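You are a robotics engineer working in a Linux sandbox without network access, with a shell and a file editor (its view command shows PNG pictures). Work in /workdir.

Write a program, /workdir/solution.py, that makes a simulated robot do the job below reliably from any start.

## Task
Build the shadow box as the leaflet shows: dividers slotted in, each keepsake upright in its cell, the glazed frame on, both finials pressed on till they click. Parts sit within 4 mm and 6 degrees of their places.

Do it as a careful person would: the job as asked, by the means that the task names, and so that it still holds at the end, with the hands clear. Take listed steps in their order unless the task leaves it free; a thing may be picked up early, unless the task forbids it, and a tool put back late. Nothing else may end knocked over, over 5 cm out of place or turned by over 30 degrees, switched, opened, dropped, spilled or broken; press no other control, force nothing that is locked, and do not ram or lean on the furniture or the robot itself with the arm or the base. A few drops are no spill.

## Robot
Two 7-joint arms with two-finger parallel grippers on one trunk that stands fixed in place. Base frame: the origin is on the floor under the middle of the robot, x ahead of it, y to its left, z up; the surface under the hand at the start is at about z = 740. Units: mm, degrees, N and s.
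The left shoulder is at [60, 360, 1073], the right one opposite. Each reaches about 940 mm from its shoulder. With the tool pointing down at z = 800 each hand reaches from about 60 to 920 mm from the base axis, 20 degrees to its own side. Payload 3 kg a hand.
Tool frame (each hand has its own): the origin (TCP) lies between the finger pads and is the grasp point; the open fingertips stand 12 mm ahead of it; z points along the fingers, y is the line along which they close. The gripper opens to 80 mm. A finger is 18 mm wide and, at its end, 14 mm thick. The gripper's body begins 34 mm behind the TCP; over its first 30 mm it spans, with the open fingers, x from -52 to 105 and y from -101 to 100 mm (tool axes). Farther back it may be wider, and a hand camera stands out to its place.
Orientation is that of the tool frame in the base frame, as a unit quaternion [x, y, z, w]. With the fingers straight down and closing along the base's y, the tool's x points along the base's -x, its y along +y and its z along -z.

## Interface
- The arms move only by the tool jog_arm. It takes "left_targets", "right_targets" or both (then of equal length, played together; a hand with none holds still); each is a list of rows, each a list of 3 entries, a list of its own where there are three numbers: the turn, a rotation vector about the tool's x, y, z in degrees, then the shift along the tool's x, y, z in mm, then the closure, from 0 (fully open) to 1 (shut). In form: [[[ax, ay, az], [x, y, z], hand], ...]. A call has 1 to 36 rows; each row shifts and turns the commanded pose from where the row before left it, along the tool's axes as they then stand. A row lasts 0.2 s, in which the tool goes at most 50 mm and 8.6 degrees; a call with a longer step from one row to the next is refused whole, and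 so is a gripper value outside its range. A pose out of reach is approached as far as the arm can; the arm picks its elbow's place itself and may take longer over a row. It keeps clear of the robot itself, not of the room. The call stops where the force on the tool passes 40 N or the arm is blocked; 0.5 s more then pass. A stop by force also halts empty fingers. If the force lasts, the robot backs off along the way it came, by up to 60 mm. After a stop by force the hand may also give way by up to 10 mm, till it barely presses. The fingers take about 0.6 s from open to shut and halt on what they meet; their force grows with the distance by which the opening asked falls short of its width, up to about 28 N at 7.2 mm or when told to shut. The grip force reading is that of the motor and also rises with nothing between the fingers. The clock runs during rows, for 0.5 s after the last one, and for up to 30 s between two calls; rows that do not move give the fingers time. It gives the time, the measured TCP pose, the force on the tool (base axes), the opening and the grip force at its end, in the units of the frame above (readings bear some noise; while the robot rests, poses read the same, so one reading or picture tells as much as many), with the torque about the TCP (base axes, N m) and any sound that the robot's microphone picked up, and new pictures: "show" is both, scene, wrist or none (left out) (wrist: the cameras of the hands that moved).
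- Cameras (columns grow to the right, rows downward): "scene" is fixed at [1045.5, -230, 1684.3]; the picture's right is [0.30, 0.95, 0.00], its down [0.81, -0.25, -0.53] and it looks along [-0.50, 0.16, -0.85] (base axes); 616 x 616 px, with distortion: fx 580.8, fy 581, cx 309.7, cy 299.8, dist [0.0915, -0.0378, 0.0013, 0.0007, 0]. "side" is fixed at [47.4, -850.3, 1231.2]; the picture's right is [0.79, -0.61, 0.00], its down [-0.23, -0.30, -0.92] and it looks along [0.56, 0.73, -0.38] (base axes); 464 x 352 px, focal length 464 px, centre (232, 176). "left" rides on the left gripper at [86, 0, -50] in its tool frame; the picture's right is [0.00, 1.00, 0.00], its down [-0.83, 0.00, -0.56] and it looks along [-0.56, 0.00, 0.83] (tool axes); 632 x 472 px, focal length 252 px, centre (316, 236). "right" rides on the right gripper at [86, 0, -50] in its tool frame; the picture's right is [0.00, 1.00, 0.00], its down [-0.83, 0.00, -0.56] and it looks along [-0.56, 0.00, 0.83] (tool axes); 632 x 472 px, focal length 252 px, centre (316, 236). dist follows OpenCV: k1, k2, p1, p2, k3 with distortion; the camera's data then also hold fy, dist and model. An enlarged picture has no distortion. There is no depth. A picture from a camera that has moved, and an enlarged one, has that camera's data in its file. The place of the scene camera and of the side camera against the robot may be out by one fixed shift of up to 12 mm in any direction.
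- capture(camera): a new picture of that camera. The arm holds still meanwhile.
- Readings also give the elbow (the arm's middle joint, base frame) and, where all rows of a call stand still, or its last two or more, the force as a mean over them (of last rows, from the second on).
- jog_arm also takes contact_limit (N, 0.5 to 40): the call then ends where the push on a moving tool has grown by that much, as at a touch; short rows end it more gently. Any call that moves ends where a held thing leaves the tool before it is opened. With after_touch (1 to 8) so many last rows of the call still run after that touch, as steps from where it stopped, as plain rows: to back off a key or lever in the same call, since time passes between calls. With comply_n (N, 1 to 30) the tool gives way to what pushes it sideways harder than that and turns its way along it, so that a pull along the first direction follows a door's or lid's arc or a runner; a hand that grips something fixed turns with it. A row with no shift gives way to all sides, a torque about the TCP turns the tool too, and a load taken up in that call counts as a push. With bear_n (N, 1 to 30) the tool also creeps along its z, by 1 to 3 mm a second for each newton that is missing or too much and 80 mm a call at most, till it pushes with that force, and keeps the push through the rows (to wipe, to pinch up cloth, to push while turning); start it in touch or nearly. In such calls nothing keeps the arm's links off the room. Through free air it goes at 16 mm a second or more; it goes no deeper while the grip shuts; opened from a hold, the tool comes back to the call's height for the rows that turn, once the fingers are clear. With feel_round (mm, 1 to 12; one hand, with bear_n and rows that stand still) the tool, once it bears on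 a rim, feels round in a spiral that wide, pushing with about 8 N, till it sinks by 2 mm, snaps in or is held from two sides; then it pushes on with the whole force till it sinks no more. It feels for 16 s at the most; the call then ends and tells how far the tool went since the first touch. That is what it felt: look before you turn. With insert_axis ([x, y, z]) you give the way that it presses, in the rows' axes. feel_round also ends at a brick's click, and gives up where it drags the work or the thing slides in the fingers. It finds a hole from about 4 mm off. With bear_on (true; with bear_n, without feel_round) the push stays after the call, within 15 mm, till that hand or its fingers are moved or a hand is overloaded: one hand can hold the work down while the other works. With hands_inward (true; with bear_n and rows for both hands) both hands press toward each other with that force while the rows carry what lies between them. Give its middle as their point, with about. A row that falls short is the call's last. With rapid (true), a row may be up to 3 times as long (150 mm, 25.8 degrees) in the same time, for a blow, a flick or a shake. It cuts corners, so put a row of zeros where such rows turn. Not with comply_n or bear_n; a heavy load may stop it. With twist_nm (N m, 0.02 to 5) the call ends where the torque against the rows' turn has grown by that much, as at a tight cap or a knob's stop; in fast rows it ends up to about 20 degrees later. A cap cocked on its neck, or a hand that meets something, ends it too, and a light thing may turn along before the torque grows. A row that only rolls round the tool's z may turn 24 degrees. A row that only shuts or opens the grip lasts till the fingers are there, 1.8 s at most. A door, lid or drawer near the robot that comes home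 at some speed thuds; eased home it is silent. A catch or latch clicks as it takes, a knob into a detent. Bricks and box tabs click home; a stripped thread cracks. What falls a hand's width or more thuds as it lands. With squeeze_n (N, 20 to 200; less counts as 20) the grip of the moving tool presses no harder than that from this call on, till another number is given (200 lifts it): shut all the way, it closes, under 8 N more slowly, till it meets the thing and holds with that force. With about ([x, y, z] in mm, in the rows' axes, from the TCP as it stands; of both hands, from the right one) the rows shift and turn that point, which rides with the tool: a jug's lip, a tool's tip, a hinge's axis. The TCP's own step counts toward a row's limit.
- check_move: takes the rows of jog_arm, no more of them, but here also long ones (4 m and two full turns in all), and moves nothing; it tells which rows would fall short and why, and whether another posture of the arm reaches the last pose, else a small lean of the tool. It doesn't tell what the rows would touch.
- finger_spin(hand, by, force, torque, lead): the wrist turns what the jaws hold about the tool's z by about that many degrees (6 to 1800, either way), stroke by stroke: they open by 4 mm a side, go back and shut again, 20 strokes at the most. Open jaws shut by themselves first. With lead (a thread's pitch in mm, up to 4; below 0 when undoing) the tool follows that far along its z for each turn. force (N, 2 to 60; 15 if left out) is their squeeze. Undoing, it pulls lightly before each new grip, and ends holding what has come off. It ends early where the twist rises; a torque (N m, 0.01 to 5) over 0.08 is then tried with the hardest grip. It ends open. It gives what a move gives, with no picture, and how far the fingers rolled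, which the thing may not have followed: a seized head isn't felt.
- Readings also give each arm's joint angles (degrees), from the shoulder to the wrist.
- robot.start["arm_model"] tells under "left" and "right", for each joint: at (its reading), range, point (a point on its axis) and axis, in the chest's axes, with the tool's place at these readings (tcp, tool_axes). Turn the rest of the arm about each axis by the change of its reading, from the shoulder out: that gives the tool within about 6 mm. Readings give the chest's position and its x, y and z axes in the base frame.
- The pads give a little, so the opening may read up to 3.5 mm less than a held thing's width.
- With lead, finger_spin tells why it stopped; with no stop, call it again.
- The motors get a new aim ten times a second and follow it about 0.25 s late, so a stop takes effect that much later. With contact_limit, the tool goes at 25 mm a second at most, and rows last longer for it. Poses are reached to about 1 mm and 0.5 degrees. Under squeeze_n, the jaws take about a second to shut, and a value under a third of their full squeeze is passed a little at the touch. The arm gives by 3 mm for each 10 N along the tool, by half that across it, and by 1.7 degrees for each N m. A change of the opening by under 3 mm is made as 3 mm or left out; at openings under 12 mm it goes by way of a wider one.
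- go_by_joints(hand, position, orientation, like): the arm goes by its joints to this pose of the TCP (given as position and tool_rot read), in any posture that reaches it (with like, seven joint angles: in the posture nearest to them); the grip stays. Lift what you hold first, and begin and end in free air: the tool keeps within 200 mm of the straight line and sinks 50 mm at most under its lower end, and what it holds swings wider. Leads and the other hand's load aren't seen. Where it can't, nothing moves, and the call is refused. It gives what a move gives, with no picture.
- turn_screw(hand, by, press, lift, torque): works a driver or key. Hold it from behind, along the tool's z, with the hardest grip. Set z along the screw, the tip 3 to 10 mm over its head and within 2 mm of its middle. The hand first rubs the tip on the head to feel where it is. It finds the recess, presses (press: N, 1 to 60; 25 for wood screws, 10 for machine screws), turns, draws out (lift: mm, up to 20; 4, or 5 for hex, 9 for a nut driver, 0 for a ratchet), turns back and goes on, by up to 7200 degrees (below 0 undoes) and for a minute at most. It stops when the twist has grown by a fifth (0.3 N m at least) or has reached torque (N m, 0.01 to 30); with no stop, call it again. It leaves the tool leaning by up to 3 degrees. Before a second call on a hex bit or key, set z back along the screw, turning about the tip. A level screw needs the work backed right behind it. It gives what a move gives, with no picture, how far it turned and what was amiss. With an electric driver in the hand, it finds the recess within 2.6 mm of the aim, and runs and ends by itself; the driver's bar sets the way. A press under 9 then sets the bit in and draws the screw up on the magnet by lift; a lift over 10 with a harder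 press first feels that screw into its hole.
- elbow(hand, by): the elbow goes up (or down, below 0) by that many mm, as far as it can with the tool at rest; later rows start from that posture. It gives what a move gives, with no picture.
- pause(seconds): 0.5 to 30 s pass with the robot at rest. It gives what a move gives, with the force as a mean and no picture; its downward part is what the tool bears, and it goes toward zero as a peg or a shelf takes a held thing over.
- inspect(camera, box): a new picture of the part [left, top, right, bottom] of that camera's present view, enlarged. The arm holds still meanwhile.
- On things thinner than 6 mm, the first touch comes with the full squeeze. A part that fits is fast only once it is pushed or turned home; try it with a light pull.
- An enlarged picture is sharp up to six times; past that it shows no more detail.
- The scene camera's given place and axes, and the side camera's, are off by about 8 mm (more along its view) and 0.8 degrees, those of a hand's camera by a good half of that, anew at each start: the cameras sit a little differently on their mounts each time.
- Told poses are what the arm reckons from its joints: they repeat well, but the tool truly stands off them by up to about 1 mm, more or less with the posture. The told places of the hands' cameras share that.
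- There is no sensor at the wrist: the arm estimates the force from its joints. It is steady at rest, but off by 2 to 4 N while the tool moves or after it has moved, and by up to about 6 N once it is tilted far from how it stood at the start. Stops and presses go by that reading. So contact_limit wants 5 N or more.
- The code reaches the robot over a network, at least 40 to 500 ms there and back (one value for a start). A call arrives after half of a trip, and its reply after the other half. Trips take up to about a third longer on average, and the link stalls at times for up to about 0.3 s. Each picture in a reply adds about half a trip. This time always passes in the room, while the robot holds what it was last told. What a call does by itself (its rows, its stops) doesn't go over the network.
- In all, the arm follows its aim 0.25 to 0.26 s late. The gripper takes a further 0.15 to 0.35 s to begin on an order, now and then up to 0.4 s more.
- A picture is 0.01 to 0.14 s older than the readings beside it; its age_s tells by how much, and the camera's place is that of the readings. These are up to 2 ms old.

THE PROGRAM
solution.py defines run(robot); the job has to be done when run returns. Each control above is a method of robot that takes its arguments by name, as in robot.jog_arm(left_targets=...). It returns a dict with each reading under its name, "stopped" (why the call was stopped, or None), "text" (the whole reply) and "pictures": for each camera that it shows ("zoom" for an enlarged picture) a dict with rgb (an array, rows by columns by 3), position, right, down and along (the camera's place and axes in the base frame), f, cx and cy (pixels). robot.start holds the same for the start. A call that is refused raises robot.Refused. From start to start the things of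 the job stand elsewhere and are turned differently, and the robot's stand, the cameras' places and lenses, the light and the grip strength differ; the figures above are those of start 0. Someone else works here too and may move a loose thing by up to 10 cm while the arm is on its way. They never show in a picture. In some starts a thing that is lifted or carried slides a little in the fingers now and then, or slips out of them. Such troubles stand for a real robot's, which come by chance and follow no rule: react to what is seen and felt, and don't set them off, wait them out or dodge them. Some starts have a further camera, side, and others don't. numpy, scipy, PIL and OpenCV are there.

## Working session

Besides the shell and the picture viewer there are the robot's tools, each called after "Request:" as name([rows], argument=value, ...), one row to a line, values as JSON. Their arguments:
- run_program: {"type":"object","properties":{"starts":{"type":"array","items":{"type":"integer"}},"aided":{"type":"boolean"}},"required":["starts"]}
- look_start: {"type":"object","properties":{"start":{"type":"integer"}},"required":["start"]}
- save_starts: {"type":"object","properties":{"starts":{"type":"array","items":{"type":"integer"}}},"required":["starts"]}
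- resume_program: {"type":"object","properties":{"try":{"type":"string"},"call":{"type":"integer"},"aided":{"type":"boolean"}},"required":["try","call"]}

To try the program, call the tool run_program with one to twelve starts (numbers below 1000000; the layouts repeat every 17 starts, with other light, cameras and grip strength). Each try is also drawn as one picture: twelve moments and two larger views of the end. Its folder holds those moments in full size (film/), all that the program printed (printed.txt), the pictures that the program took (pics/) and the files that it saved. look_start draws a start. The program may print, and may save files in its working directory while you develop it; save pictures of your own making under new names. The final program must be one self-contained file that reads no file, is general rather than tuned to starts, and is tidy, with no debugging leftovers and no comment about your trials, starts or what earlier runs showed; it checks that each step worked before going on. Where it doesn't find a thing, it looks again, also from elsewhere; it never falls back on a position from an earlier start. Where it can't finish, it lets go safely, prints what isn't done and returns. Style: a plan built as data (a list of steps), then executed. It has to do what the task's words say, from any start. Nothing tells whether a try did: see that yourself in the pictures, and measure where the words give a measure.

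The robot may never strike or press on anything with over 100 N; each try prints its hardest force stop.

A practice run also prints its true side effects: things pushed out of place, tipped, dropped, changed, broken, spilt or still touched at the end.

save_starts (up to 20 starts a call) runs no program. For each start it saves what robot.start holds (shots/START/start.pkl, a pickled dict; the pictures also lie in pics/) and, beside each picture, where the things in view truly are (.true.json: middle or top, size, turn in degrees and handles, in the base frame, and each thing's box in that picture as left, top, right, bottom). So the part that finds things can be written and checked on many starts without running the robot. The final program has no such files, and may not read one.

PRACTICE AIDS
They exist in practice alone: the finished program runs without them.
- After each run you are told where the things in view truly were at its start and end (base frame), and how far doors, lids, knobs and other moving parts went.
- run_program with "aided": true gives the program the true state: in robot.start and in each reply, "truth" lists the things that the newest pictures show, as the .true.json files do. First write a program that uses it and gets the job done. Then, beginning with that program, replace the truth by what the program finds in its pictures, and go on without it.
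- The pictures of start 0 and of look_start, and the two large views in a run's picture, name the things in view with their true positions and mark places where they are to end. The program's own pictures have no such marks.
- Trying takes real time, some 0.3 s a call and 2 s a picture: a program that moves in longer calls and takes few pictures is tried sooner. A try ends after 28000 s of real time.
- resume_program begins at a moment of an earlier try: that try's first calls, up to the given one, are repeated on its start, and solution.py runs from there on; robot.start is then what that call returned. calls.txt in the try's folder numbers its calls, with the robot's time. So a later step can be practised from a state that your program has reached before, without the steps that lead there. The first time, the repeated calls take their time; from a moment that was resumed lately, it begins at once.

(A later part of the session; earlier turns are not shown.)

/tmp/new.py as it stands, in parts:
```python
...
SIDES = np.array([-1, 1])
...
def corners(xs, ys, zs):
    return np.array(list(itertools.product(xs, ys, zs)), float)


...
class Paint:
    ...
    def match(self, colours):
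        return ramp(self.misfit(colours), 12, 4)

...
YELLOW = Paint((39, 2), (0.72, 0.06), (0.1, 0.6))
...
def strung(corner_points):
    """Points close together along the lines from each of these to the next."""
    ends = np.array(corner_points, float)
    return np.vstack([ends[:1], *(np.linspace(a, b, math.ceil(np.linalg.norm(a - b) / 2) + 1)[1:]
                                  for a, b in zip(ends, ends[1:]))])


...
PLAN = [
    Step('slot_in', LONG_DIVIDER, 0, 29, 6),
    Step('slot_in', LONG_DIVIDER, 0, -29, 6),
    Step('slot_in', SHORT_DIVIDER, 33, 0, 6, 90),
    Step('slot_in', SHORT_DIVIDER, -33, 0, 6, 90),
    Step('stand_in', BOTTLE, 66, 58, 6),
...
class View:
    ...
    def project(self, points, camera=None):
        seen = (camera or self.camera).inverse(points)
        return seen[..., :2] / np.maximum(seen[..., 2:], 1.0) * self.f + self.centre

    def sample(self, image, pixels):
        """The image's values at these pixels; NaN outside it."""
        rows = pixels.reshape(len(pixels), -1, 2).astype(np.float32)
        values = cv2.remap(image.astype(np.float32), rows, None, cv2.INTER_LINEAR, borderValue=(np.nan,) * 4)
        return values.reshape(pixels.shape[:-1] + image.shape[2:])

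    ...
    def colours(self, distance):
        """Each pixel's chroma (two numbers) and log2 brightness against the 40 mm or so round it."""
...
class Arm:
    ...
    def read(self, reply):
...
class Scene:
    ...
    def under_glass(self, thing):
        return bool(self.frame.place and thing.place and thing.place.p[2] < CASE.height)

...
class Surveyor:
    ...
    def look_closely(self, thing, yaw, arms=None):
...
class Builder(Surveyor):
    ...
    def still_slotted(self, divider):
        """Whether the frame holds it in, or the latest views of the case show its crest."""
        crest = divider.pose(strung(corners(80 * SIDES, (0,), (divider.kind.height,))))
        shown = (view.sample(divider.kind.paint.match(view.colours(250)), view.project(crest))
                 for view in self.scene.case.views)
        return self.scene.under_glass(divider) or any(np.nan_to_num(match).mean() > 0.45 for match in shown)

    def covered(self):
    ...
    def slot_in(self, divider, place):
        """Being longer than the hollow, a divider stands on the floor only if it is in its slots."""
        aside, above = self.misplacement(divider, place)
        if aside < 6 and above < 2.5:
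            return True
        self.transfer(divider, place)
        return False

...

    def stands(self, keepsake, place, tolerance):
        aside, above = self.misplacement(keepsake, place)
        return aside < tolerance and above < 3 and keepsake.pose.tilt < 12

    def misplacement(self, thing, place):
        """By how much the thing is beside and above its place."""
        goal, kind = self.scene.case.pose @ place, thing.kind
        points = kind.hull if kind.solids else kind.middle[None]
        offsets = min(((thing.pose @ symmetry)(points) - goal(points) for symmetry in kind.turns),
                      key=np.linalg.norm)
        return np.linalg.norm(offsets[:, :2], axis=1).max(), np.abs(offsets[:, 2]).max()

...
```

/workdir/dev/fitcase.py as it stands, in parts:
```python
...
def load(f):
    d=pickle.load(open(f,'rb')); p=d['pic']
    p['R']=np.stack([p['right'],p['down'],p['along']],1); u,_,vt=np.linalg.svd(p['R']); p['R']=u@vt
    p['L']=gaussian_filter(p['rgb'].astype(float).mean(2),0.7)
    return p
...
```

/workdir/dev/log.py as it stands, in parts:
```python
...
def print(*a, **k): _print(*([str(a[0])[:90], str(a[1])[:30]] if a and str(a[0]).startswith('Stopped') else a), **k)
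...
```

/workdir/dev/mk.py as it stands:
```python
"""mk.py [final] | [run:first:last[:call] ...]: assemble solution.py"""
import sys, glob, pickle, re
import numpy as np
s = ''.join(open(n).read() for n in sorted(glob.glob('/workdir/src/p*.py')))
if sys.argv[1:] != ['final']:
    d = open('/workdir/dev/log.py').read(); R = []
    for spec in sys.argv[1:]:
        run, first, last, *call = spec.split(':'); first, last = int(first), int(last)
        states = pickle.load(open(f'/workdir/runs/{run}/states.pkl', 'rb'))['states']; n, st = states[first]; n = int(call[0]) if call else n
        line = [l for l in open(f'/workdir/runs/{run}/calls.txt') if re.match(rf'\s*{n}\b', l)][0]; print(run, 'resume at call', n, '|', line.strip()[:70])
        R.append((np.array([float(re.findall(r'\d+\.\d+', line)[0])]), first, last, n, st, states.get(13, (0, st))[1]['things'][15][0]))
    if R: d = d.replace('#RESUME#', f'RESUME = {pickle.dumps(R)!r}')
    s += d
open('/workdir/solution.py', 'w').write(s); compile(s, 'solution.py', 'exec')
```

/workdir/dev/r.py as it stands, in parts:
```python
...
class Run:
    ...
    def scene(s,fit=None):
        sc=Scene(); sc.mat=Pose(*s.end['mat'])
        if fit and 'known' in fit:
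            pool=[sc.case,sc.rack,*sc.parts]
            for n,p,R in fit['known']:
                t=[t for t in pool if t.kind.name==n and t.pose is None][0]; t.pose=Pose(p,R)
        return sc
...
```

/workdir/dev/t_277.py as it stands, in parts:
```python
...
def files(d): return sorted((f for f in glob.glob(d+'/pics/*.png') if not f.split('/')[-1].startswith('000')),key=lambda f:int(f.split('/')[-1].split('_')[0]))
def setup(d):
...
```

```bash
cd /workdir && python dev/mk.py final && cp solution.py /tmp/new.py && cat > dev/t_271.py <<'EOF'
import sys
sys.path.insert(0,'/workdir/dev')
from t_277 import *
for d in sorted(glob.glob('/workdir/runs/083_start*')):
    r=setup(d)
    if not r: print(d,'skip'); continue
    s,views,L,R=r
    fs=[f for f in files(d) if 'zoom' in f and json.load(open(f[:-4]+'.json'))['f']<450]
    case=s.scene.case.pose
    out=[]
    for f in fs[-60:]:
        for arm in (L,R):
            v=load(f,arm)
            best=None
            for st in PLAN[2:3]:
                crest=(case@st.place)(strung(corners(80*SIDES,(0,),(27,))))
                c=v.sample(v.colours(250),v.project(crest)); m=np.nanmedian(c,0)
                out.append((f.split('/')[-1],arm.name,np.nan_to_num(YELLOW.match(c)).mean(),np.degrees(np.arctan2(m[1],m[0])),np.hypot(*m[:2]),m[2]))
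    ok=[o for o in out if o[4]>0.45]
    print(d[-3:],s.scene.mat.p,L.white_balance.round(2).tolist(),R.white_balance.round(2).tolist(),len(ok),np.median([o[2:] for o in ok],0).round(2).tolist() if ok else '')
    if d.endswith('271'):
        for o in out[-40:]: print('   ',o[:2],np.round(o[2:],2).tolist())
EOF
python dev/t_271.py 2>&1 | grep -v Warn
```

```text
  c=v.sample(v.colours(250),v.project(crest)); m=np.nanmedian(c,0)
259 [456.3 -49.3 740. ] [0.9700000286102295, 0.9599999785423279, 1.090000033378601] [1.0499999523162842, 0.9599999785423279, 1.0] 79 [0.89, 40.23, 0.63, 0.71]
264 [603.4  -1.4 740. ] [0.9700000286102295, 0.9599999785423279, 1.0800000429153442] [1.0099999904632568, 0.9599999785423279, 1.0299999713897705] 83 [0.82, 38.83, 0.63, 0.35]
269 [455.3  -0.2 740. ] [0.9900000095367432, 0.9599999785423279, 1.059999942779541] [1.0, 0.9599999785423279, 1.0399999618530273] 73 [0.8, 38.38, 0.62, 0.15]
270 [704.1 -49.1 740. ] [0.949999988079071, 0.9599999785423279, 1.100000023841858] [1.0099999904632568, 0.9700000286102295, 1.0299999713897705] 82 [0.77, 41.35, 0.64, 0.78]
271 [704.1  52.5 740. ] [1.0199999809265137, 0.9399999976158142, 1.0399999618530273] [0.9700000286102295, 0.949999988079071, 1.090000033378601] 76 [0.53, 40.92, 0.59, 0.65]
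    ('879_zoom.png', 'left') [0.17, 47.46, 0.59, 0.87]
    ('879_zoom.png', 'right') [0.0, 30.8, 0.17, -0.5]
    ('881_zoom.png', 'left') [0.75, 44.43, 0.62, 0.63]
    ('881_zoom.png', 'right') [0.53, 40.59, 0.55, -0.03]
    ('889_zoom.png', 'left') [0.26, 46.32, 0.59, 0.88]
    ('889_zoom.png', 'right') [0.0, 28.89, 0.18, -0.47]
    ('891_zoom.png', 'left') [0.44, 47.72, 0.6, 0.55]
    ('891_zoom.png', 'right') [0.54, 40.25, 0.55, -0.03]
    ('896_zoom.png', 'left') [0.0, nan, nan, nan]
    ('896_zoom.png', 'right') [0.0, nan, nan, nan]
    ('898_zoom.png', 'left') [0.0, nan, nan, nan]
    ('898_zoom.png', 'right') [0.0, nan, nan, nan]
    ('902_zoom.png', 'left') [0.97, 37.81, 0.71, 0.33]
    ('902_zoom.png', 'right') [1.0, 41.14, 0.68, 0.8]
    ('904_zoom.png', 'left') [0.95, 37.43, 0.72, 0.25]
    ('904_zoom.png', 'right') [0.99, 40.9, 0.65, 0.75]
    ('927_zoom.png', 'left') [0.0, 22.56, 0.14, -0.7]
    ('927_zoom.png', 'right') [0.22, 39.55, 0.54, 0.79]
    ('929_zoom.png', 'left') [0.0, 27.15, 0.22, 0.03]
    ('929_zoom.png', 'right') [0.37, 40.11, 0.56, 0.66]
    ('932_zoom.png', 'left') [0.0, 19.7, 0.14, -0.71]
    ('932_zoom.png', 'right') [0.17, 39.51, 0.53, 0.75]
    ('934_zoom.png', 'left') [0.0, 26.34, 0.21, 0.01]
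    ('934_zoom.png', 'right') [0.36, 40.09, 0.56, 0.66]
    ('947_zoom.png', 'left') [0.0, 20.17, 0.15, -0.7]
    ('947_zoom.png', 'right') [0.11, 39.34, 0.52, 0.68]
    ('949_zoom.png', 'left') [0.01, 26.02, 0.22, 0.03]
    ('949_zoom.png', 'right') [0.4, 39.94, 0.56, 0.68]
    ('972_zoom.png', 'left') [0.0, 19.99, 0.14, -0.7]
    ('972_zoom.png', 'right') [0.1, 39.3, 0.52, 0.71]
    ('974_zoom.png', 'left') [0.01, 26.03, 0.23, 0.04]
    ('974_zoom.png', 'right') [0.34, 39.78, 0.55, 0.67]
    ('1004_zoom.png', 'left') [0.12, 39.13, 0.52, 0.83]
    ('1004_zoom.png', 'right') [0.02, 29.47, 0.08, -0.34]
    ('1006_zoom.png', 'left') [0.32, 39.36, 0.54, 0.67]
    ('1006_zoom.png', 'right') [0.04, 39.24, 0.35, -0.03]
    ('1029_zoom.png', 'left') [0.12, 38.76, 0.52, 0.76]
    ('1029_zoom.png', 'right') [0.02, 28.36, 0.08, -0.3]
    ('1031_zoom.png', 'left') [0.35, 39.47, 0.55, 0.7]
    ('1031_zoom.png', 'right') [0.03, 38.86, 0.33, -0.03]
272 [604.6 -49.  740. ] [1.0, 0.9599999785423279, 1.0499999523162842] [1.0199999809265137, 0.9599999785423279, 1.0299999713897705] 64 [0.91, 39.31, 0.66, 0.85]
273 [555.6   0.8 740. ] [0.9599999785423279, 0.9700000286102295, 1.090000033378601] [0.9700000286102295, 0.9700000286102295, 1.0800000429153442] 94 [0.75, 39.18, 0.63, 0.8]
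274 [555.1  -0.8 740. ] [0.9800000190734863, 0.9599999785423279, 1.0700000524520874] [0.9900000095367432, 0.9700000286102295, 1.0499999523162842] 77 [0.91, 39.74, 0.65, 0.54]
275 [604.7 -50.7 740. ] [1.0, 0.9599999785423279, 1.0499999523162842] [1.0099999904632568, 0.9599999785423279, 1.0299999713897705] 57 [0.61, 38.31, 0.6, 0.73]
276 [454. -49. 740.] [0.9900000095367432, 0.9599999785423279, 1.059999942779541] [0.9900000095367432, 0.9599999785423279, 1.0499999523162842] 78 [0.91, 40.05, 0.65, 0.68]
277 [454.9 -50.  740. ] [0.9399999976158142, 0.9700000286102295, 1.1200000047683716] [0.9800000190734863, 0.9700000286102295, 1.059999942779541] 0 
278 [455.3 -49.9 740. ] [0.9399999976158142, 0.9800000190734863, 1.1100000143051147] [1.0, 0.9700000286102295, 1.0299999713897705] 86 [0.92, 38.91, 0.68, 0.43]
```

```bash
cd /workdir && cat src/p7_scene.py
```

```text
# ---------------------------------------------------------------- what stands where


@dataclass(eq=False)
class Thing:
    kind: object
    pose: Pose = None       # None while its whereabouts are unknown
    place: Pose = None      # in the case's axes, once it is built in
    home: Pose = None       # where it was first taken from
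    views: tuple = ()       # in which it was last seen from close by
    backdrop: tuple = ()    # views of the case from just before it was last taken
    missed_at: object = None    # where a last glance before the pick did not show it
    astray: bool = False    # it may have fallen or been knocked
    clicked: bool = False
    presses: int = 0

    @property
    def middle(self):
        return self.pose(self.kind.middle)


BODY = np.array([((-26, -101, -110), (26, 101, -36)), ((-52, -45, -110), (0, 45, -43)),
                 ((0, -45, -110), (98, 45, -50)), ((-55, -55, -260), (55, 55, -110))], float)


def hand_outline(opening):
    """The corners of the fingertips, palm, camera and wrist, in tool axes."""
    tips = corners(9 * SIDES, np.outer(SIDES, (opening / 2, opening / 2 + 13.6)).ravel(), (FINGERTIP,))
    return np.vstack([tips, *(corners(*box.T) for box in BODY)])


def hand_distance(opening, points):
    """The least distance of the hand from these points in tool axes; below zero if one lies in it."""
    x, y, z = np.abs(points[:, 0]), np.abs(points[:, 1]) - opening / 2, points[:, 2]
    thickness = 13.6 + 0.62 * np.clip(-3.5 - z, 0, 40)
    fingers = np.stack([x - 9, np.maximum(-y, y - thickness), z - FINGERTIP], 1)
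    beyond = np.vstack([fingers[None], np.maximum(BODY[:, None, 0] - points, points - BODY[:, None, 1])])
    outside = np.sqrt((np.maximum(beyond, 0) ** 2).sum(2))
    return np.where(outside > 0, outside, beyond.max(2)).min(initial=50.0)


class Scene:
    """The mat and the things on and round it, as far as they have been seen."""

    def __init__(self):
        self.mat = None
        self.case, self.rack = Thing(CASE), Thing(RACK)
        self.parts = [Thing(step.kind) for step in PLAN]
        self.frame = next(part for part in self.parts if part.kind is FRAME)

    @property
    def landmark(self):
        """What tells where the case is: the frame, once that is on."""
        return self.frame if self.frame.place else self.case

    def guides(self, thing):
        """The crests of the dividers that are built into the thing, with their places."""
        return [(part.kind.crest, part.place) for part in self.parts
                if thing is self.case and isinstance(part.kind, Divider) and part.place]

    def known(self, but=None):
        return [t for t in (self.case, self.rack, *self.parts) if t.pose is not None and t is not but]

    def obstacles(self, but=None):
        rim = self.mat(MAT.points) if self.mat else np.zeros((0, 3))
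        return np.vstack([rim, *(thing.pose(thing.kind.points) for thing in self.known(but))])

    def hiding(self, thing, eye):
        """The walls and bars that stand between the eye and the thing, and a divider's twin."""
        hulls = []
        for other in self.known(thing):
            if other.kind is thing.kind and isinstance(other.kind, Divider):
                hulls.append(other.pose(other.kind.hull + np.sign(other.kind.hull - other.kind.middle)))
            middle, seen_from = other.pose.inverse([thing.middle, eye])
            for solid in other.kind.solids:
                nearest = np.clip(middle, solid.min(0), solid.max(0))
                if (seen_from - nearest) @ (nearest - middle) > 0:
                    hulls.append(other.pose(solid))
        return hulls

    def update(self, thing, pose):
        """Note a thing's pose; the landmark takes the case and all that is built into it along."""
        thing.pose = pose
        if thing is self.landmark:
            self.case.pose = pose @ (thing.place or Pose()).inverse
            for part in self.parts:
                if part.place:
                    part.pose = self.case.pose @ part.place

    def masks(self, sought=None, look_inside=False):
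        """Convex bodies round the known things, where a search need not look; the glass is a place to look."""
        bodies = []
        for thing in self.known(sought):
            kind = thing.kind
            parts = [kind.hull if kind.solids else kind.points]
            if kind in (CASE, FRAME):
                parts = kind.solids if look_inside or self.frame.place else parts
            elif look_inside if kind is RACK else self.under_glass(thing):
                continue
            bodies += [thing.pose(part + 4 * np.sign(part - part.mean(0))) for part in parts]
        return bodies

    def under_glass(self, thing):
        return bool(self.frame.place and thing.place and thing.place.p[2] < CASE.height)

    def ground(self, points):
        """The height of the table, the mat, the case's floor or the frame's glass at these points."""
        heights = TABLE_Z
        for pose, half, top in ((self.mat, MAT.half + 1, MAT.height), (self.case.pose, CASE.inside[:2], FLOOR),
                                (self.frame.pose, FRAME.inside[:2], GLASS)):
            if pose:
                spots = pose.inverse(points * (1, 1, 0) + Z * pose.p[2]) * (1, 1, 0)
                heights = np.where((np.abs(spots[..., :2]) < half).all(-1), pose(spots + Z * top)[..., 2], heights)
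        return heights

    def rest_height(self, kind, pose):
        """The height at which a box of this kind rests, if nothing is amiss, where this pose is."""
        if self.case.pose and (np.abs(self.case.pose.inverse(pose.p)[:2]) < CASE.half).all():
            return MAT_Z + next((step.z for step in PLAN if step.kind is kind), 0)
        return RACK_Z if isinstance(kind, Divider) else MAT_Z

    def could_rest(self, thing, pose):
        """Whether a round thing can lie so: not within a wall or bar, and on the ground unless on a box."""
        if self.under_glass(thing):
            return True
        points, on_a_box = pose(thing.kind.points), False
        for other in self.known(thing):
            if isinstance(other.kind, Box):
                middle = other.pose.inverse(pose(thing.kind.middle))
                on_a_box |= (np.abs(middle[:2]) < other.kind.half + thing.kind.radius).all()
                if other.kind.inside and any((np.abs(middle - solid.mean(0)) < np.ptp(solid, axis=0) / 2 + 2).all()
                                             for solid in other.kind.solids):
                    return False
        ground = self.ground(points)
        return ground.min() - 5 < points[:, 2].min() < ground.max() + (60 if on_a_box else 5)

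    def astride(self, kind, pose, shift=0):
        """The pose of a round thing that stands here, or so much farther out, over the mat's edge; else None."""
        spot = self.mat.inverse(pose.p)
        beyond = np.abs(spot[:2]) - MAT.half
        if not 0.5 < beyond.max() + shift < kind.foot - 1:
            return None
        outward = self.mat.R[:, beyond.argmax()] * np.sign(spot[beyond.argmax()])
        sine = MAT.height / (1.08 * (beyond.max() + shift) + kind.foot)
        axis = outward * sine + Z * math.sqrt(1 - sine ** 2)
        foot = pose.at_height(TABLE_Z + kind.foot * sine).p + outward * shift
        return kind.lying(foot + axis * kind.height / 2, axis)

    def room(self, tool, opening, obstacles):
        """How far the hand stays from the obstacles, the table, the leaflet and the table's ends."""
        outline = tool(hand_outline(opening))
        left, near, up = self.mat.inverse(outline).T
        leaflet = np.where(np.abs(left) < 250, MAT.half[1] + 8 + 0.55 * up + near, np.inf)
        least = min((outline[:, 2] - self.ground(outline)).min(), leaflet.min(), 580 - np.abs(left).max())
        if least < 0:
            return least
        points = tool.inverse(obstacles)
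        close = (np.abs(points) < (17, 70, 20)).all(1) | (points[:, 2] < -20)
        return min(least, hand_distance(opening, points[close]))

    def free_spots(self, thing, near):
        """A few roomy spots on the mat, the nearer to a point the better; the thing's own comes last."""
        grid = corners(range(-340, 341, 20), range(-90, 131, 20), (MAT.height,))
        spots = self.mat(grid)
        gaps = np.array([np.linalg.norm(self.obstacles(thing)[:, :2] - spot[:2], axis=1).min() for spot in spots])
        for other in self.known(thing):
            if other.kind.solids:
                gaps[(np.abs(other.pose.inverse(spots)[:, :2]) < other.kind.half).all(1)] = 0
        roomy = gaps > np.linalg.norm(thing.kind.points[:, :2], axis=1).max() + 16
        merit = np.where(roomy, np.minimum(gaps, 70) - 0.2 * np.linalg.norm(spots - near, axis=1), -np.inf)
        merit[np.linalg.norm(spots - thing.middle, axis=1) < 50] -= 100
        chosen = []
        while len(chosen) < 6 and np.isfinite(merit.max()):
            chosen.append(spots[merit.argmax()])
            merit[np.linalg.norm(spots - chosen[-1], axis=1) < 60] = -np.inf
        return chosen


# ---------------------------------------------------------------- choosing grips


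@dataclass
class Transfer:
    """A way to take a thing and set it down elsewhere."""

    cost: float
    arm: Arm
    grip: Grip
    opening: float      # on the way to the thing
    approach: Pose      # of the tool, with the fingertips just clear of the thing
    pick: Pose          # of the tool
    put: Pose           # of the tool
    drop: float = 0     # how far the thing falls because the fingers can't follow it down
    handed: object = None   # the transfer by which the other hand brings it to the pick


class Planner:
    """Weighs the grips of one thing against the arms' reach and the room for the hand."""

    RELEASE = 4.0   # by how much the fingers open to let go
    MEETING = np.array([520.0, -80.0, 960.0])     # where a thing goes from hand to hand

    def __init__(self, scene, thing):
        self.scene, self.thing, self.obstacles = scene, thing, scene.obstacles(thing)

    @staticmethod
    def strain(arm, tool):
        """The cost of an awkward pose; infinite if it is out of reach or deep in the other arm's half."""
        across = max(-arm.side * tool([0 * Z, -FLANGE * Z])[:, 1])
        if tool.R[2, 2] > -0.5 or across > 260 or not arm.reaches(tool, 2):
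            return np.inf
        *tip, yaw = arm.attitude(tool)
        excesses = ((abs(yaw + 80 * arm.side) - 118) / 3, across / 50, -arm.bend(tool) / 3,
                    np.linalg.norm(arm.wrist(tool)) - STRETCHED + 14)
        return np.linalg.norm(tip) / 12 + abs(yaw) / 50 + np.maximum(excesses, 0).sum()

    def meeting_strain(self, arm, tool):
        """The same where two hands meet: each stays on its own side, and neither points up."""
        if tool.R[2, 2] > 0.2 or (tool(-Z * 100) - self.MEETING)[1] * arm.side < 30 or not arm.reaches(tool):
            return np.inf
        return abs(arm.attitude(tool)[3] + 50 * arm.side) / 5

    def approach(self, pick):
        back = -pick.R[:, 2]
        over = ((self.thing.pose(self.thing.kind.points) - pick.p) @ back).max() + FINGERTIP + 8
        return pick.shifted(back * over)

    def picks(self, arm, grip):
        kind = self.thing.kind
        if hand_distance(grip.width + 4, grip.pose.inverse(kind.points)) < 0:
            return
        for symmetry in [Pose()] if grip.improvised else kind.turns:
            tool = self.thing.pose @ symmetry @ grip.pose
            strain = self.strain(arm, tool)
            options = []
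            for spare in (15, 10, 7, 5) if strain < np.inf else ():
                room = self.scene.room(tool, grip.width + spare, self.obstacles)
                if room > 0.5:
                    options.append((strain + 10 / min(room, 5) + 30 / spare - 4, grip.width + spare))
                if not -5 < room < 4:
                    break
            if options and self.scene.room(tool, grip.width + 1, self.obstacles) > 0:    # no wall between them
                cost, opening = min(options)
                yield cost, tool, opening

    def pinches(self):
        """Grips from above that close on the thing whichever way it lies."""
        pose, grips = self.thing.pose, []
        for yaw, lean, along, depth in itertools.product(range(0, 360, 15), (0, 20, -20), (0, 4, -4), (4, 0)):
            R = pointing_down(yaw, lean)
            tool = Pose(self.thing.middle + R @ (along, 0, depth - FINGERTIP), R)
            x, y, z = tool.inverse(pose(self.thing.kind.points)).T
            between = y[(np.abs(x) < 9) & (z < FINGERTIP - 1)]
            if len(between):
                centred = pose.inverse @ tool @ Pose(Y * (between.min() + between.max()) / 2)
                grips.append(Grip(centred, np.ptp(between) - 1, np.ptp(between) + abs(along) - depth, True))
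        return sorted(grips, key=lambda grip: grip.cost)

    def resting(self, near, tilts):
        """Goals, as (cost, pose), on free spots of the mat with one of these tilts."""
        kind, goals = self.thing.kind, []
        for rank, spot in enumerate(self.scene.free_spots(self.thing, near)):
            for tilt, symmetry in itertools.product(tilts, kind.turns[::2]):
                pose = symmetry @ Pose(R=turn(Y * tilt))
                shift = spot - Z * pose(kind.points)[:, 2].min() - pose(kind.middle) * (1, 1, 0)
                goals.append((2 * rank + abs(tilt), pose.shifted(shift)))
        return goals

    def puts(self, arm, grip, goals, drops):
        for cost, goal in goals:
            tool = goal @ grip.pose
            strain = self.strain(arm, tool)
            for drop in drops if strain < np.inf else ():
                room = self.scene.room(tool.shifted(Z * (drop - 2)), grip.width + self.RELEASE, self.obstacles)
                if room > -0.3 and all(self.scene.room(tool.shifted(Z * (drop + up)), grip.width, self.obstacles) > 1
                                       for up in (0, 8, 16)):
                    yield cost + strain + 2 * drop + 2 * max(0, 2 - room), tool.shifted(Z * drop), drop
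                    break

    def best(self, arms, grips, goals, drops=(0,)):
        """Transfers, cheapest first, to one of the goals, which are given as (cost, pose)."""
        found = []
        for grip, arm in itertools.product(grips, arms):
            if len(found) > 20 and grip.cost > min(transfer.cost for transfer in found):
                break
            picks = sorted(self.picks(arm, grip), key=lambda pick: pick[0])[:3]
            puts = sorted(self.puts(arm, grip, goals, drops), key=lambda put: put[0])[:3] if picks else []
            for (first, pick, opening), (second, put, drop) in itertools.product(picks, puts):
                roll = abs(arm.attitude(put)[3] - arm.attitude(pick)[3])
                cost = grip.cost + first + second + roll / 100 + 2 * (arm is not self.thing.views[0].arm)
                found.append(Transfer(cost, arm, grip, opening, self.approach(pick), pick, put, drop))
        return sorted(found, key=lambda transfer: transfer.cost)

    def presses(self, arms):
        """Transfers, cheapest first, that set the ends of shut fingers on top of the thing."""
        kind = self.thing.kind
        grips = [Round.grip(kind.height + 0.3 * abs(lean) + 1, 0, lean, 0, abs(lean)) for lean in (0, 12, -12)]
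        on_foot = Round.grip(-1, 0, 180, 0)
        return self.best(arms, [*grips, on_foot], [(0, self.thing.pose @ symmetry) for symmetry in kind.turns])

    def nudges(self, arms, way):
        """The same on its rear shoulder, leaning the way it is to go: so it neither tips nor stays behind."""
        points, ahead, found = self.thing.pose(self.thing.kind.points), unit(way), []
        for lean, yaw, inward in itertools.product((20, 14, 8), range(0, 360, 15), (0, 3, 5, 6.5)):
            tip = turn(np.cross(ahead, Z) * lean)
            depths = points @ tip @ -Z
            shoulder = points[depths < depths.min() + 0.2].mean(0)
            tool = Pose(shoulder + tip @ (ahead * inward + Z * FINGERTIP), tip @ pointing_down(yaw))
            room = min(self.scene.room(tool.shifted(shift), 0, self.obstacles) for shift in (0 * way, way))
            for arm in arms if room > 0.5 else ():
                cost = self.strain(arm, tool) + 100 / lean + inward / 2 + 6 / min(room, 2)
                found.append(Transfer(cost, arm, None, 0, tool, tool, tool))
        return sorted((transfer for transfer in found if transfer.cost < np.inf), key=lambda transfer: transfer.cost)

    def relays(self, arms, goals):
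        """Transfers, cheapest first, in which the thing is turned over by going from hand to hand."""
        kind, found = self.thing.kind, []
        offers = [Pose(self.MEETING - R @ kind.middle, R) for R in kind.offers]
        for grips, (giver, taker), offer in itertools.product(kind.relays, (arms, arms[::-1]), offers):
            (giving, taking), (given, taken) = grips, (offer @ grip.pose for grip in grips)
            meeting = self.meeting_strain(giver, given) + self.meeting_strain(taker, taken)
            if meeting == np.inf:
                continue
            picks = sorted(self.picks(giver, giving), key=lambda pick: pick[0])[:2]
            puts = sorted(self.puts(taker, taking, goals, (0,)), key=lambda put: put[0])[:2] if picks else []
            for (first, pick, opening), (second, put, _) in itertools.product(picks, puts):
                handed = Transfer(0, giver, giving, opening, self.approach(pick), pick, given)
                found.append(Transfer(giving.cost + first + meeting + second, taker, taking, taking.width + 26,
                                      taken @ Pose(-Z * 90), taken, put, handed=handed))
        return sorted(found, key=lambda transfer: transfer.cost)
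```

```bash
cd /workdir && cat src/p6_arm.py src/p4_round.py
```

```text
# ---------------------------------------------------------------- the arms

SHOULDER = np.array([60.0, 360.0, 0.0])     # the left one, from the chest
UPPER_ARM, FOREARM, STRETCHED = 326.6, 392.7, 719.0
FLANGE = 207.0      # behind the TCP
PLAIN_POSTURE = [0, 5, 0, 120, 0, 55, 0]
OPEN = 80.0
AMONG_THINGS = 860.0    # the height below which a hand or its load may meet something


class Setback(Exception):
    """A step went wrong in a way that another attempt may mend."""


@dataclass
class Load:
    """What a hand holds: the thing, its pose in the tool's axes, and the tool and opening when taken."""

    thing: object
    pose: Pose
    origin: Pose
    opening: float


class Arm:
    """One arm: where it is aimed, what it reads, what it holds and how its camera sits."""

    def __init__(self, robot, name):
        self.robot, self.name = robot, name
        self.side = 1 if name == 'left' else -1
        self.shoulder = robot.start['chest position'] + SHOULDER * (1, self.side, 1)
        self.model = robot.start['arm_model'][name]
        self.mount, self.zeros, self.white_balance = Pose(), np.zeros(7), np.ones(3, np.float32)
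        self.load, self.clicks, self.stuck = None, 0, False
        self.read(robot.start)
        self.aim, self.width = self.measured, OPEN
        self.first_view = View(robot.start['pictures'][name], self)
        self.lens = self.measured.inverse @ self.first_view.told

    def read(self, reply):
        *axis, cosine = reply[f'{self.name}_tool_rot']
        angle = 2 * math.degrees(math.atan2(np.linalg.norm(axis), cosine))
        self.measured = Pose(reply[f'{self.name}_position'], turn(unit(axis) * angle))
        self.opening = reply[f'{self.name}_gripper_width']
        self.elbow, self.joints = np.array(reply[f'{self.name}_elbow']), reply[f'{self.name}_joint angles']
        self.clicks += any(sound in str(reply.get('heard')) for sound in ('snap', 'click'))
        return reply

    def joint_axes(self):
        """The directions of the joints' axes as they now stand."""
        axes, R = [], np.eye(3)
        for axis, first, angle in zip(self.model['axis'], self.model['at'], self.joints):
            axes.append(R @ axis)
            R = R @ turn(unit(axis) * (angle - first))
        return np.array(axes)

    def holds(self):
        return self.load is not None and self.opening > max(self.load.opening - 3, self.load.opening / 2)

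    def load_hulls(self):
        """The convex parts of what it holds, in the base frame."""
        if not self.load:
            return []
        kind = self.load.thing.kind
        return [(self.measured @ self.load.pose)(part) for part in kind.solids or [kind.points]]

    def attitude(self, pose):
        """The swing of the fingers from straight down, and the hand's yaw within its wrist's range."""
        tip = swing(-Z, pose.R[:, 2])
        yaw = Pose(R=turn(-tip) @ pose.R @ pointing_down()).yaw
        return np.array([*tip, wrapped(yaw, -80 * self.side)])

    def wrist(self, pose):
        """The way from the shoulder to the wrist."""
        fingers = pose.R[:, 2]
        flange = pose.p - FLANGE * fingers - self.shoulder
        return flange - 88 * unit(flange - fingers * (flange @ fingers))

    def reaches(self, pose, margin=11):
        """Whether the pose lies within the arm's reach."""
        turned = abs(self.attitude(pose)[3] + 80 * self.side)
        return 228 < np.linalg.norm(self.wrist(pose)) < STRETCHED - margin and turned < 150

    def bend(self, pose):
        """By how much the fingers point below the forearm's line while the elbow is up."""
        wrist = self.wrist(pose)
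        span = np.linalg.norm(wrist)
        cosine = min(1, (FOREARM ** 2 + span ** 2 - UPPER_ARM ** 2) / (2 * FOREARM * span))
        below = turn(unit(np.cross(Z, wrist)) * (math.degrees(math.acos(cosine)) + 102)) @ wrist
        return 90 - angle_between(pose.R[:, 2], below)

    def raise_elbow(self):
        """Bring back an elbow that has swung sideways, unless that would flip the wrist over."""
        swung = abs(self.joints[2]) > 35 or (self.elbow - self.shoulder)[1] * self.side > 45
        if swung and self.bend(self.aim) > 10:
            self.read(self.robot.elbow(hand=self.name, by=250))

    @property
    def wound_up(self):
        """Whether a move has fallen short, or the shoulder or the wrist has turned half round."""
        return self.stuck or max(abs(self.joints[2]), abs(self.joints[4])) > 90

    def unwind(self):
        """Go by the joints from high over the table to a plain posture, if there is a way."""
        with contextlib.suppress(self.robot.Refused):
            self.read(self.robot.go_by_joints(hand=self.name, position=[600, 300 * self.side, 1000],
                                              orientation=[0, 1, 0, 0], like=PLAIN_POSTURE))
        self.aim, self.stuck = self.measured, False

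    def rows(self, way, pace, spin, sink=8.0):
        """Rows that lead from the present aim through these poses; down among the things, they sink slowly."""
        rows, last = [], self.aim
        for goal in way:
            start, first, change = last, self.attitude(last), self.attitude(goal) - self.attitude(last)
            descent = min(start.p[2], AMONG_THINGS) - goal.p[2]
            count = math.ceil(max(np.linalg.norm(goal.p - start.p) / pace, np.linalg.norm(change) / spin,
                                  descent / sink, 0.01))
            for share in np.arange(1, count + 1) / count:
                *tip, yaw = first + change * share
                pose = Pose(start.p + (goal.p - start.p) * share, turn(tip) @ pointing_down(yaw))
                step, last = last.inverse @ pose, pose
                rows.append([np.degrees(cv2.Rodrigues(step.R)[0].ravel()).tolist(), step.p.tolist(),
                             1 - float(self.width) / OPEN])
        return rows

    def can_follow(self, way):
        reply = self.robot.check_move(**{f'{self.name}_targets': self.rows(way, 400, 45, 400)})
        return f'{self.name} hand would fall short' not in reply

    def move(self, *way, pace=45.0, spin=8.0, rest=0, **options):
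        """Go through these poses and stay for `rest` rows; gives the reason if the move ended early."""
        rows = self.rows([*way, *way[-1:] * rest], pace, spin)
        for first in range(0, len(rows), 36):
            reply = self.read(self.robot.jog_arm(**{f'{self.name}_targets': rows[first:first + 36]}, **options))
            stop = reply['stopped']
            if 'out of reach' in reply['text']:
                stop, self.stuck = f'the {self.name} hand fell short', True
            if stop:
                break
        self.aim = self.measured if stop or 'bear_n' in options else way[-1]
        return stop

    def grip(self, width):
        self.width = width
        self.move(self.aim, rest=2)

    def look(self, points=None):
        """A view from the hand's camera, enlarged to these points if any are given."""
        if points is None:
            return View(self.robot.capture(camera=self.name)['pictures'][self.name], self)
        whole = self.first_view.size
        pixels = np.clip(self.first_view.project(points, self.measured @ self.lens @ self.mount), 0, whole)
        size = whole * np.clip((np.ptp(pixels, axis=0) / whole).max(), 1 / 6, 1)
        low = np.clip((pixels.min(0) + pixels.max(0) - size) / 2, 0, whole - size)
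        box = [int(edge) for edge in (*low, *(low + size))]
        return View(self.robot.inspect(camera=self.name, box=box)['pictures']['zoom'], self)
# ---------------------------------------------------------------- silhouettes


class Patch:
    """The part of a view round a thing, with each pixel's odds for each of its paints."""

    LOW, BIN, BINS = np.array([-1, -1, -3]), np.array([0.025, 0.025, 0.12]), (80, 80, 42)

    def __init__(self, view, kind, pose, reach, hulls):
        middle = pose(kind.middle)
        distance = np.linalg.norm(middle - view.camera.p)
        outline = view.project(middle + (kind.radius + reach + 6) * SPHERE)
        outline = np.clip(outline, -0.1 * view.size, 1.1 * view.size)
        self.size = 140 if isinstance(kind, Round) else 300
        self.origin, self.zoom = outline.min(0), self.size / np.maximum(np.ptp(outline, axis=0), 20)
        pixels = np.dstack(np.meshgrid(*[np.arange(self.size)] * 2)) / self.zoom + self.origin
        colours = view.sample(view.colours(distance) * view.clear_of(hulls)[..., None], pixels)
        self.seen, self.colours = np.isfinite(colours[..., 0]), np.nan_to_num(colours)
        bins = np.clip((self.colours - self.LOW) / self.BIN, 0, np.array(self.BINS) - 1).astype(int)
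        self.bins = np.ravel_multi_index(np.moveaxis(bins, 2, 0), self.BINS)
        steps = [np.linalg.norm(np.diff(colours * (3, 3, 1), axis=axis), axis=2) for axis in (0, 1)]
        steps = [np.nan_to_num(step) for step in steps]
        self.edges = [60 * np.clip(step - gaussian_filter(step, 3), 0, 0.1) for step in steps]
        self.view, self.camera, self.kind = view, view.camera, kind
        self.per_mm = view.f / distance * math.sqrt(self.zoom.prod())
        self.learn(pose, reach)

    def labels(self, pose):
        """For each pixel, the number of the thing's paint that it would show, else 0."""
        image = np.zeros((self.size, self.size), np.uint8)
        eye_height = (self.camera.p - pose.p) @ pose.R[:, 2]
        for number, points in sorted(self.kind.pieces, key=lambda piece: -abs(piece[1][:, 2].mean() - eye_height)):
            fill_hull(image, (self.view.project(pose(points), self.camera) - self.origin) * self.zoom, number)
        return image

    def density(self, where):
        counts = np.bincount(self.bins[where & self.seen], minlength=math.prod(self.BINS))
        smooth = gaussian_filter(counts.reshape(self.BINS).astype(np.float32), 1.0, truncate=3)
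        return smooth.ravel()[self.bins] / (counts.sum() + 30) / self.BIN.prod()

    def learn(self, pose, doubt):
        """Learn the colours round the thing and, once its pose is in little doubt, on it."""
        labels = self.labels(pose)
        away = cv2.distanceTransform((labels == 0).astype(np.uint8), cv2.DIST_L2, 3) / self.per_mm
        ground = self.density((away > doubt) & (away < doubt + 8)) + 0.3
        odds = [np.zeros(labels.shape)]
        for number, paint in enumerate(self.kind.paints, 1):
            density = paint.density(self.colours)
            if doubt < 2:
                core = cv2.erode((labels == number).astype(np.uint8), np.ones((5, 5))) > 0
                density = 0.3 * density + 0.7 * self.density(core)
            odds.append(np.clip(np.log((density + 0.3) / ground), -3, 3) * self.seen)
        self.odds = np.stack(odds).astype(np.float32)

    def evidence(self, pose):
        """The summed log odds, by area in mm^2, for the thing being at this pose."""
        labels = self.labels(pose)
        outline = sum(edge[np.diff(labels, axis=axis) != 0].sum() for axis, edge in enumerate(self.edges))
        return (np.take_along_axis(self.odds, labels[None], 0).sum() + outline) / self.per_mm ** 2

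    def likeness(self, pose):
        """The mean log odds where the thing would show; 0 if too little of it is in view."""
        labels = self.labels(pose)
        shown = max(((labels > 0) & self.seen).sum(), 0.5 * (self.kind.radius * self.per_mm) ** 2)
        return np.take_along_axis(self.odds, labels[None], 0).sum() / shown


def evidence(patches, pose):
    return sum(patch.evidence(pose) for patch in patches)


def climb(patches, pose, steps):
    """The best pose nearby; `steps` are first steps along x, y, z and about its own axes, 0 for none."""
    steps, kind = np.array(steps, float), patches[0].kind
    free = (np.eye(6)[:len(steps)] * steps[:, None])[steps > 0]

    def moved(x):
        change = x @ free
        R = pose.R @ turn(change[3:])
        return Pose(pose(kind.middle) + change[:3] - R @ kind.middle, R)

    simplex = np.vstack([np.zeros(len(free)), np.eye(len(free))])
    best = minimize(lambda x: -evidence(patches, moved(x)), simplex[0], method='Nelder-Mead',
                    options={'initial_simplex': simplex, 'xatol': 0.04, 'fatol': np.inf, 'maxfev': 260})
    return moved(best.x)


def fit_round(patches, pose, reach, leaning):
    """The pose of a round thing near this one, whichever way up it lies; upright in case of doubt.
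    `leaning` gives the poses near a pose in which the ground would make it lean."""
    kind = patches[0].kind

    def merit(guess):
        total = evidence(patches, guess)
        return total - 0.08 * abs(total) * (guess.tilt > 60)

    pose = climb(patches, pose, (reach / 2, reach / 2, 2, 0, 0))
    overturned = [-Z, *(turn(axis * tilt) @ Z for axis in CIRCLE[::3] for tilt in (70, 115))]
    for doubt in (1.5, 0.75):
        middle = pose(kind.middle)
        guesses = sorted((kind.lying(middle, axis) for axis in overturned), key=merit)[-3:]
        guesses += [pose, kind.lying(middle, Z), *sorted(leaning(pose), key=merit)[-2:]]
        pose = max((climb(patches, guess, (1.5, 1.5, 1.5, 15, 15)) for guess in guesses), key=merit)
        for patch in patches:
            patch.learn(pose, doubt)
    return climb(patches, pose, (0.6, 0.6, 0.6, 4, 4))


def shows_hub(view, pose):
    """Whether a watch at this pose shows its dark hub; the floor of an empty cell is as pale as its dial."""
    hub, dial = (view.sample(view.raw.mean(2), view.project(pose(Round.rings((r, WATCH.height) for r in radii))))
                 for radii in (range(5), (6, 8)))
    return hub.min() < 0.6 * np.percentile(dial, 20)


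def fit_fallen(patches, pose):
    """The pose of a box near this one, whether it stands, leans or lies."""
    kind = patches[0].kind

    def tumbled(guess, rotation):
        return guess @ Pose(kind.middle, turn(rotation)) @ Pose(-kind.middle)

    def best(guesses, steps):
        return max((climb(patches, guess, steps) for guess in guesses), key=lambda fit: evidence(patches, fit))

    pose = best([pose], (10, 10, 10, 0, 4, 4))
    for doubt in (4, 1.5):
        pose = best((tumbled(pose, rotation) for rotation in kind.tumbles), (4, 4, 4, 15, 2, 2))
        for patch in patches:
            patch.learn(pose, doubt)
    either_way = [guess for guess in (pose, tumbled(pose, X * 180)) if guess.tilt < 140]
    return best(either_way, (1.5, 1.5, 1.5, 5, 0.7, 0.7))
```

```bash
cd /workdir && python - <<'EOF'
s=open('src/p9_build.py').read()
s=s.replace('''        """Whether the frame holds it in, or the latest views of the case show its crest."""''','''        """Whether the frame holds it in, the latest views of the case show its crest, or a closer look finds it."""''')
s=s.replace('''        return self.scene.under_glass(divider) or any(np.nan_to_num(match).mean() > 0.45 for match in shown)
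''','''        if self.scene.under_glass(divider) or any(np.nan_to_num(match).mean() > 0.45 for match in shown):
            return True
        return self.look_closely(divider, 0) and self.slotted(divider, divider.place)
''')
s=s.replace('''        """Being longer than the hollow, a divider stands on the floor only if it is in its slots."""
        aside, above = self.misplacement(divider, place)
        if aside < 6 and above < 2.5:
            return True
''','''        if self.slotted(divider, place):
            return True
''')
s=s.replace('''    def stands(self, keepsake, place, tolerance):
''','''    def slotted(self, divider, place):
        """Being longer than the hollow, a divider stands on the floor only if it is in its slots."""
        aside, above = self.misplacement(divider, place)
        return aside < 6 and above < 2.5

    def stands(self, keepsake, place, tolerance):
''')
open('src/p9_build.py','w').write(s)
EOF
python dev/mk.py final; diff final_083.py solution.py; awk 'length>120' solution.py; python -m pyflakes solution.py 2>&1 | head; cp solution.py /tmp/new.py; python dev/t_mat2.py 2>&1 | cut -c1-110 | head -50; cp solution.py final_084.py; cp -r src src_084
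```

```text
772c772,773
<         scores, radius = [], kind.radius + (45 if kind is MAT else 19)
---
>         end = 15 if kind is MAT else 5      # uncalibrated cameras misjudge the mat's length
>         scores = []
774c775
<             along, across = np.moveaxis(kind.half - np.abs(self.stencil(radius, yaw)), 2, 0)
---
>             along, across = np.moveaxis(kind.half - np.abs(self.stencil(kind.radius + 3 * end + 4, yaw)), 2, 0)
777,780c778,779
<             if kind is MAT:     # uncalibrated cameras misjudge its length, and the leaflet at its side is as grey
<                 flanks += [(np.abs(along + 30) < 15) & (across >= 0)]
<             elif kind is not CASE:      # its outer walls and its shadow are as dark as its rim
<                 flanks += [(np.abs(along + 10) < 5) & (across >= 0), (np.abs(across + 10) < 5) & (along >= 0)]
---
>             if kind is not CASE:    # its outer walls and its shadow are as dark as its rim
>                 flanks += [(np.abs(along + 2 * end) < end) & (across >= 0), (np.abs(across + 10) < 5) & (along >= 0)]
1740c1739
<         """Whether the frame holds it in, or the latest views of the case show its crest."""
---
>         """Whether the frame holds it in, the latest views of the case show its crest, or a closer look finds it."""
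1744c1743,1745
<         return self.scene.under_glass(divider) or any(np.nan_to_num(match).mean() > 0.45 for match in shown)
---
>         if self.scene.under_glass(divider) or any(np.nan_to_num(match).mean() > 0.45 for match in shown):
>             return True
>         return self.look_closely(divider, 0) and self.slotted(divider, divider.place)
1754,1756c1755
<         """Being longer than the hollow, a divider stands on the floor only if it is in its slots."""
<         aside, above = self.misplacement(divider, place)
<         if aside < 6 and above < 2.5:
---
>         if self.slotted(divider, place):
1804a1804,1808
> 
>     def slotted(self, divider, place):
>         """Being longer than the hollow, a divider stands on the floor only if it is in its slots."""
>         aside, above = self.misplacement(divider, place)
>         return aside < 6 and above < 2.5
python3.13: No module named pyflakes
/083_start278 0.65 seek [ 0. 10.] f14 [0.3 0.1] 0.51 f36 [0.3 0. ] 0.51 sweep [0.2 0.1] 89.98 0.56 off [0.  0.
/083_start277 0.62 seek [-5.  0.] f14 [-0.1 -0. ] 0.42 f36 [-0.1 -0. ] 0.42 sweep [-0.2  0.4] 90.21 0.39 off [
/083_start276 0.63 seek [-5.  5.] f14 [-1.  1.] 0.40 f36 [-1.   0.9] 0.40 sweep [-0.5  1.2] 90.12 0.36 off [0.
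/083_start275 0.69 seek [  0. -10.] f14 [-0.3 -0.7] 0.45 f36 [-0.3 -0.7] 0.45 sweep [-0.3 -0.7] 89.96 0.51 off
/083_start274 0.60 seek [0. 0.] f14 [ 0.1 -0.8] 0.44 f36 [ 0.1 -0.8] 0.44 sweep [ 0.3 -0.9] 89.93 0.44 off [-0
/083_start273 0.59 seek [-5.  0.] f14 [0.6 0.8] 0.24 f36 [0.6 0.8] 0.24 sweep [0.9 1.1] 89.96 0.36 off [0.8 0.
/083_start272 0.63 seek [ 5. 10.] f14 [-0.4  1. ] 0.42 f36 [-0.4  1. ] 0.42 sweep [-0.3  1.2] 89.97 0.42 off [
/083_start271 0.61 seek [0. 5.] f14 [-0.9  2.5] 0.37 f36 [-0.9  2.5] 0.37 sweep [-0.9  0.3] 90.05 0.44 off [2.
/083_start270 0.64 seek [ 0. -5.] f14 [-0.9  0.9] 0.36 f36 [-0.9  0.9] 0.38 sweep [-0.6  0.1] 89.94 0.42 off [
/083_start269 0.66 seek [-5.  5.] f14 [ 0.3 -0.2] 0.49 f36 [ 0.3 -0.2] 0.50 sweep [ 0.6 -0.4] 89.98 0.43 off [
/082_start268 0.66 seek [ 0. -5.] f14 [ 0.2 -0.2] 0.49 f36 [ 0.2 -0.2] 0.49 sweep [-0.  -0.1] 90.04 0.47 off [
/082_start267 0.62 seek [5. 0.] f14 [ 1.1 -0.4] 0.46 f36 [ 1.1 -0.4] 0.46 sweep [ 1.  -0.4] 89.97 0.45 off [-0
/082_start266 0.66 seek [-5.  0.] f14 [-0.1  0.3] 0.40 f36 [-0.1  0.3] 0.39 sweep [-0.  -0.6] 89.89 0.45 off [
/082_start265 0.65 seek [0. 5.] f14 [0.4 0.8] 0.54 f36 [0.3 0.8] 0.55 sweep [0.2 0.8] 89.97 0.58 off [0.8 0.8 
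/workdir/runs/083_start264 skipped
/082_start263 0.59 seek [0. 0.] f14 [0.1 0.3] 0.39 f36 [0.1 0.3] 0.40 sweep [0.1 0.1] 89.99 0.47 off [ 0.2  0.
/082_start262 0.61 seek [0. 0.] f14 [1.2 0.9] 0.39 f36 [1.2 0.9] 0.39 sweep [1.1 1. ] 90.10 0.37 off [0.8 0.8 
/082_start261 0.69 seek [ 0. 10.] f14 [0.2 0.8] 0.35 f36 [0.2 0.8] 0.36 sweep [-0.2  0.7] 89.92 0.41 off [0.7 
/082_start260 0.66 seek [0. 0.] f14 [0.4 0.4] 0.36 f36 [0.4 0.4] 0.36 sweep [0.4 0.4] 90.27 0.34 off [0.4 0.4 
/083_start259 0.61 seek [-5.  0.] f14 [1.3 0.7] 0.38 f36 [1.3 0.7] 0.38 sweep [1.3 0.4] 89.92 0.42 off [0.6 0.
/082_start258 0.67 seek [-5.  0.] f14 [-0.4  0.9] 0.36 f36 [-0.4  1. ] 0.38 sweep [-0.2  0.2] 90.12 0.33 off [
/082_start257 0.58 seek [0. 0.] f14 [0.7 1.2] 0.34 f36 [0.7 1.2] 0.34 sweep [0.7 1.1] 90.13 0.32 off [1.2 1.2 
/079_start316 0.62 seek [-5.  0.] f14 [0.5 0.2] 0.50 f36 [0.5 0.2] 0.51 sweep [ 0.4 -0.5] 90.04 0.55 off [0.2 
/workdir/runs/080_start315 skipped
/080_start314 0.64 seek [0. 0.] f14 [0.9 0.7] 0.37 f36 [0.9 0.6] 0.37 sweep [0.8 1.2] 89.98 0.35 off [ 0.4  0.
/080_start313 0.64 seek [5. 0.] f14 [ 1.5 -0.5] 0.58 f36 [ 1.5 -0.5] 0.57 sweep [ 1.3 -0.8] 90.06 0.56 off [-0
/079_start312 0.70 seek [0. 5.] f14 [0.9 0. ] 0.35 f36 [0.9 0. ] 0.36 sweep [0.6 0.3] 90.10 0.36 off [0.  0.  
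/079_start311 0.68 seek [0. 0.] f14 [0.2 0.5] 0.47 f36 [0.1 0.5] 0.47 sweep [0.2 0.6] 90.20 0.48 off [0.5 0.5 
/079_start310 0.65 seek [0. 5.] f14 [1.7 1.6] 0.20 f36 [1.7 1. ] 0.19 sweep [0.9 0.3] 89.91 0.30 off [0.4 0.5 
/079_start309 0.62 seek [ 0. 10.] f14 [0.6 1.8] 0.45 f36 [0.6 1.7] 0.44 sweep [0.7 1.7] 89.94 0.50 off [-18.9 
/080_start308 0.57 seek [-10.   0.] f14 [1.3 0.9] 0.43 f36 [1.3 1. ] 0.43 sweep [1.1 0.6] 90.02 0.39 off [0.9 
/078_start307 0.54 seek [-5.  0.] f14 [0.1 1.3] 0.45 f36 [0.1 1.3] 0.45 sweep [0.3 1.2] 89.98 0.45 off [1.3 1.
/078_start306 0.65 seek [  0. -15.] f14 [ 1.4 -0. ] 0.55 f36 [ 1.4 -0. ] 0.55 sweep [ 0.9 -0. ] 90.08 0.45 off
/078_start304 0.65 seek [0. 0.] f14 [0.2 2. ] 0.35 f36 [0.2 2. ] 0.33 sweep [ 0.1 -0.4] 90.03 0.38 off [1.9 2.
/078_start303 0.63 seek [0. 0.] f14 [0.7 0.5] 0.43 f36 [0.7 0.6] 0.43 sweep [0.6 0. ] 89.98 0.40 off [0.2 0.1 
/081_start302 0.64 seek [0. 0.] f14 [0.6 1.7] 0.41 f36 [0.6 1.7] 0.40 sweep [0.6 1.7] 90.05 0.42 off [1.6 1.6 
/081_start301 0.70 seek [5. 5.] f14 [0.3 1.3] 0.54 f36 [0.3 1.3] 0.54 sweep [0.1 1.3] 90.03 0.57 off [-26.1   
/081_start300 0.68 seek [-5.  5.] f14 [0.5 0.4] 0.38 f36 [0.5 0.4] 0.38 sweep [ 0.4 -0.2] 90.00 0.40 off [0.4 
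/077_start256 0.60 seek [-15.   5.] f14 [-0.8  0.7] 0.42 f36 [-0.8  0.7] 0.42 sweep [-0.3  0.5] 89.98 0.54 off
/077_start255 0.63 seek [0. 5.] f14 [1.  0.2] 0.47 f36 [0.9 0.2] 0.44 sweep [1.  0.5] 89.95 0.45 off [0.2 0.1 
```

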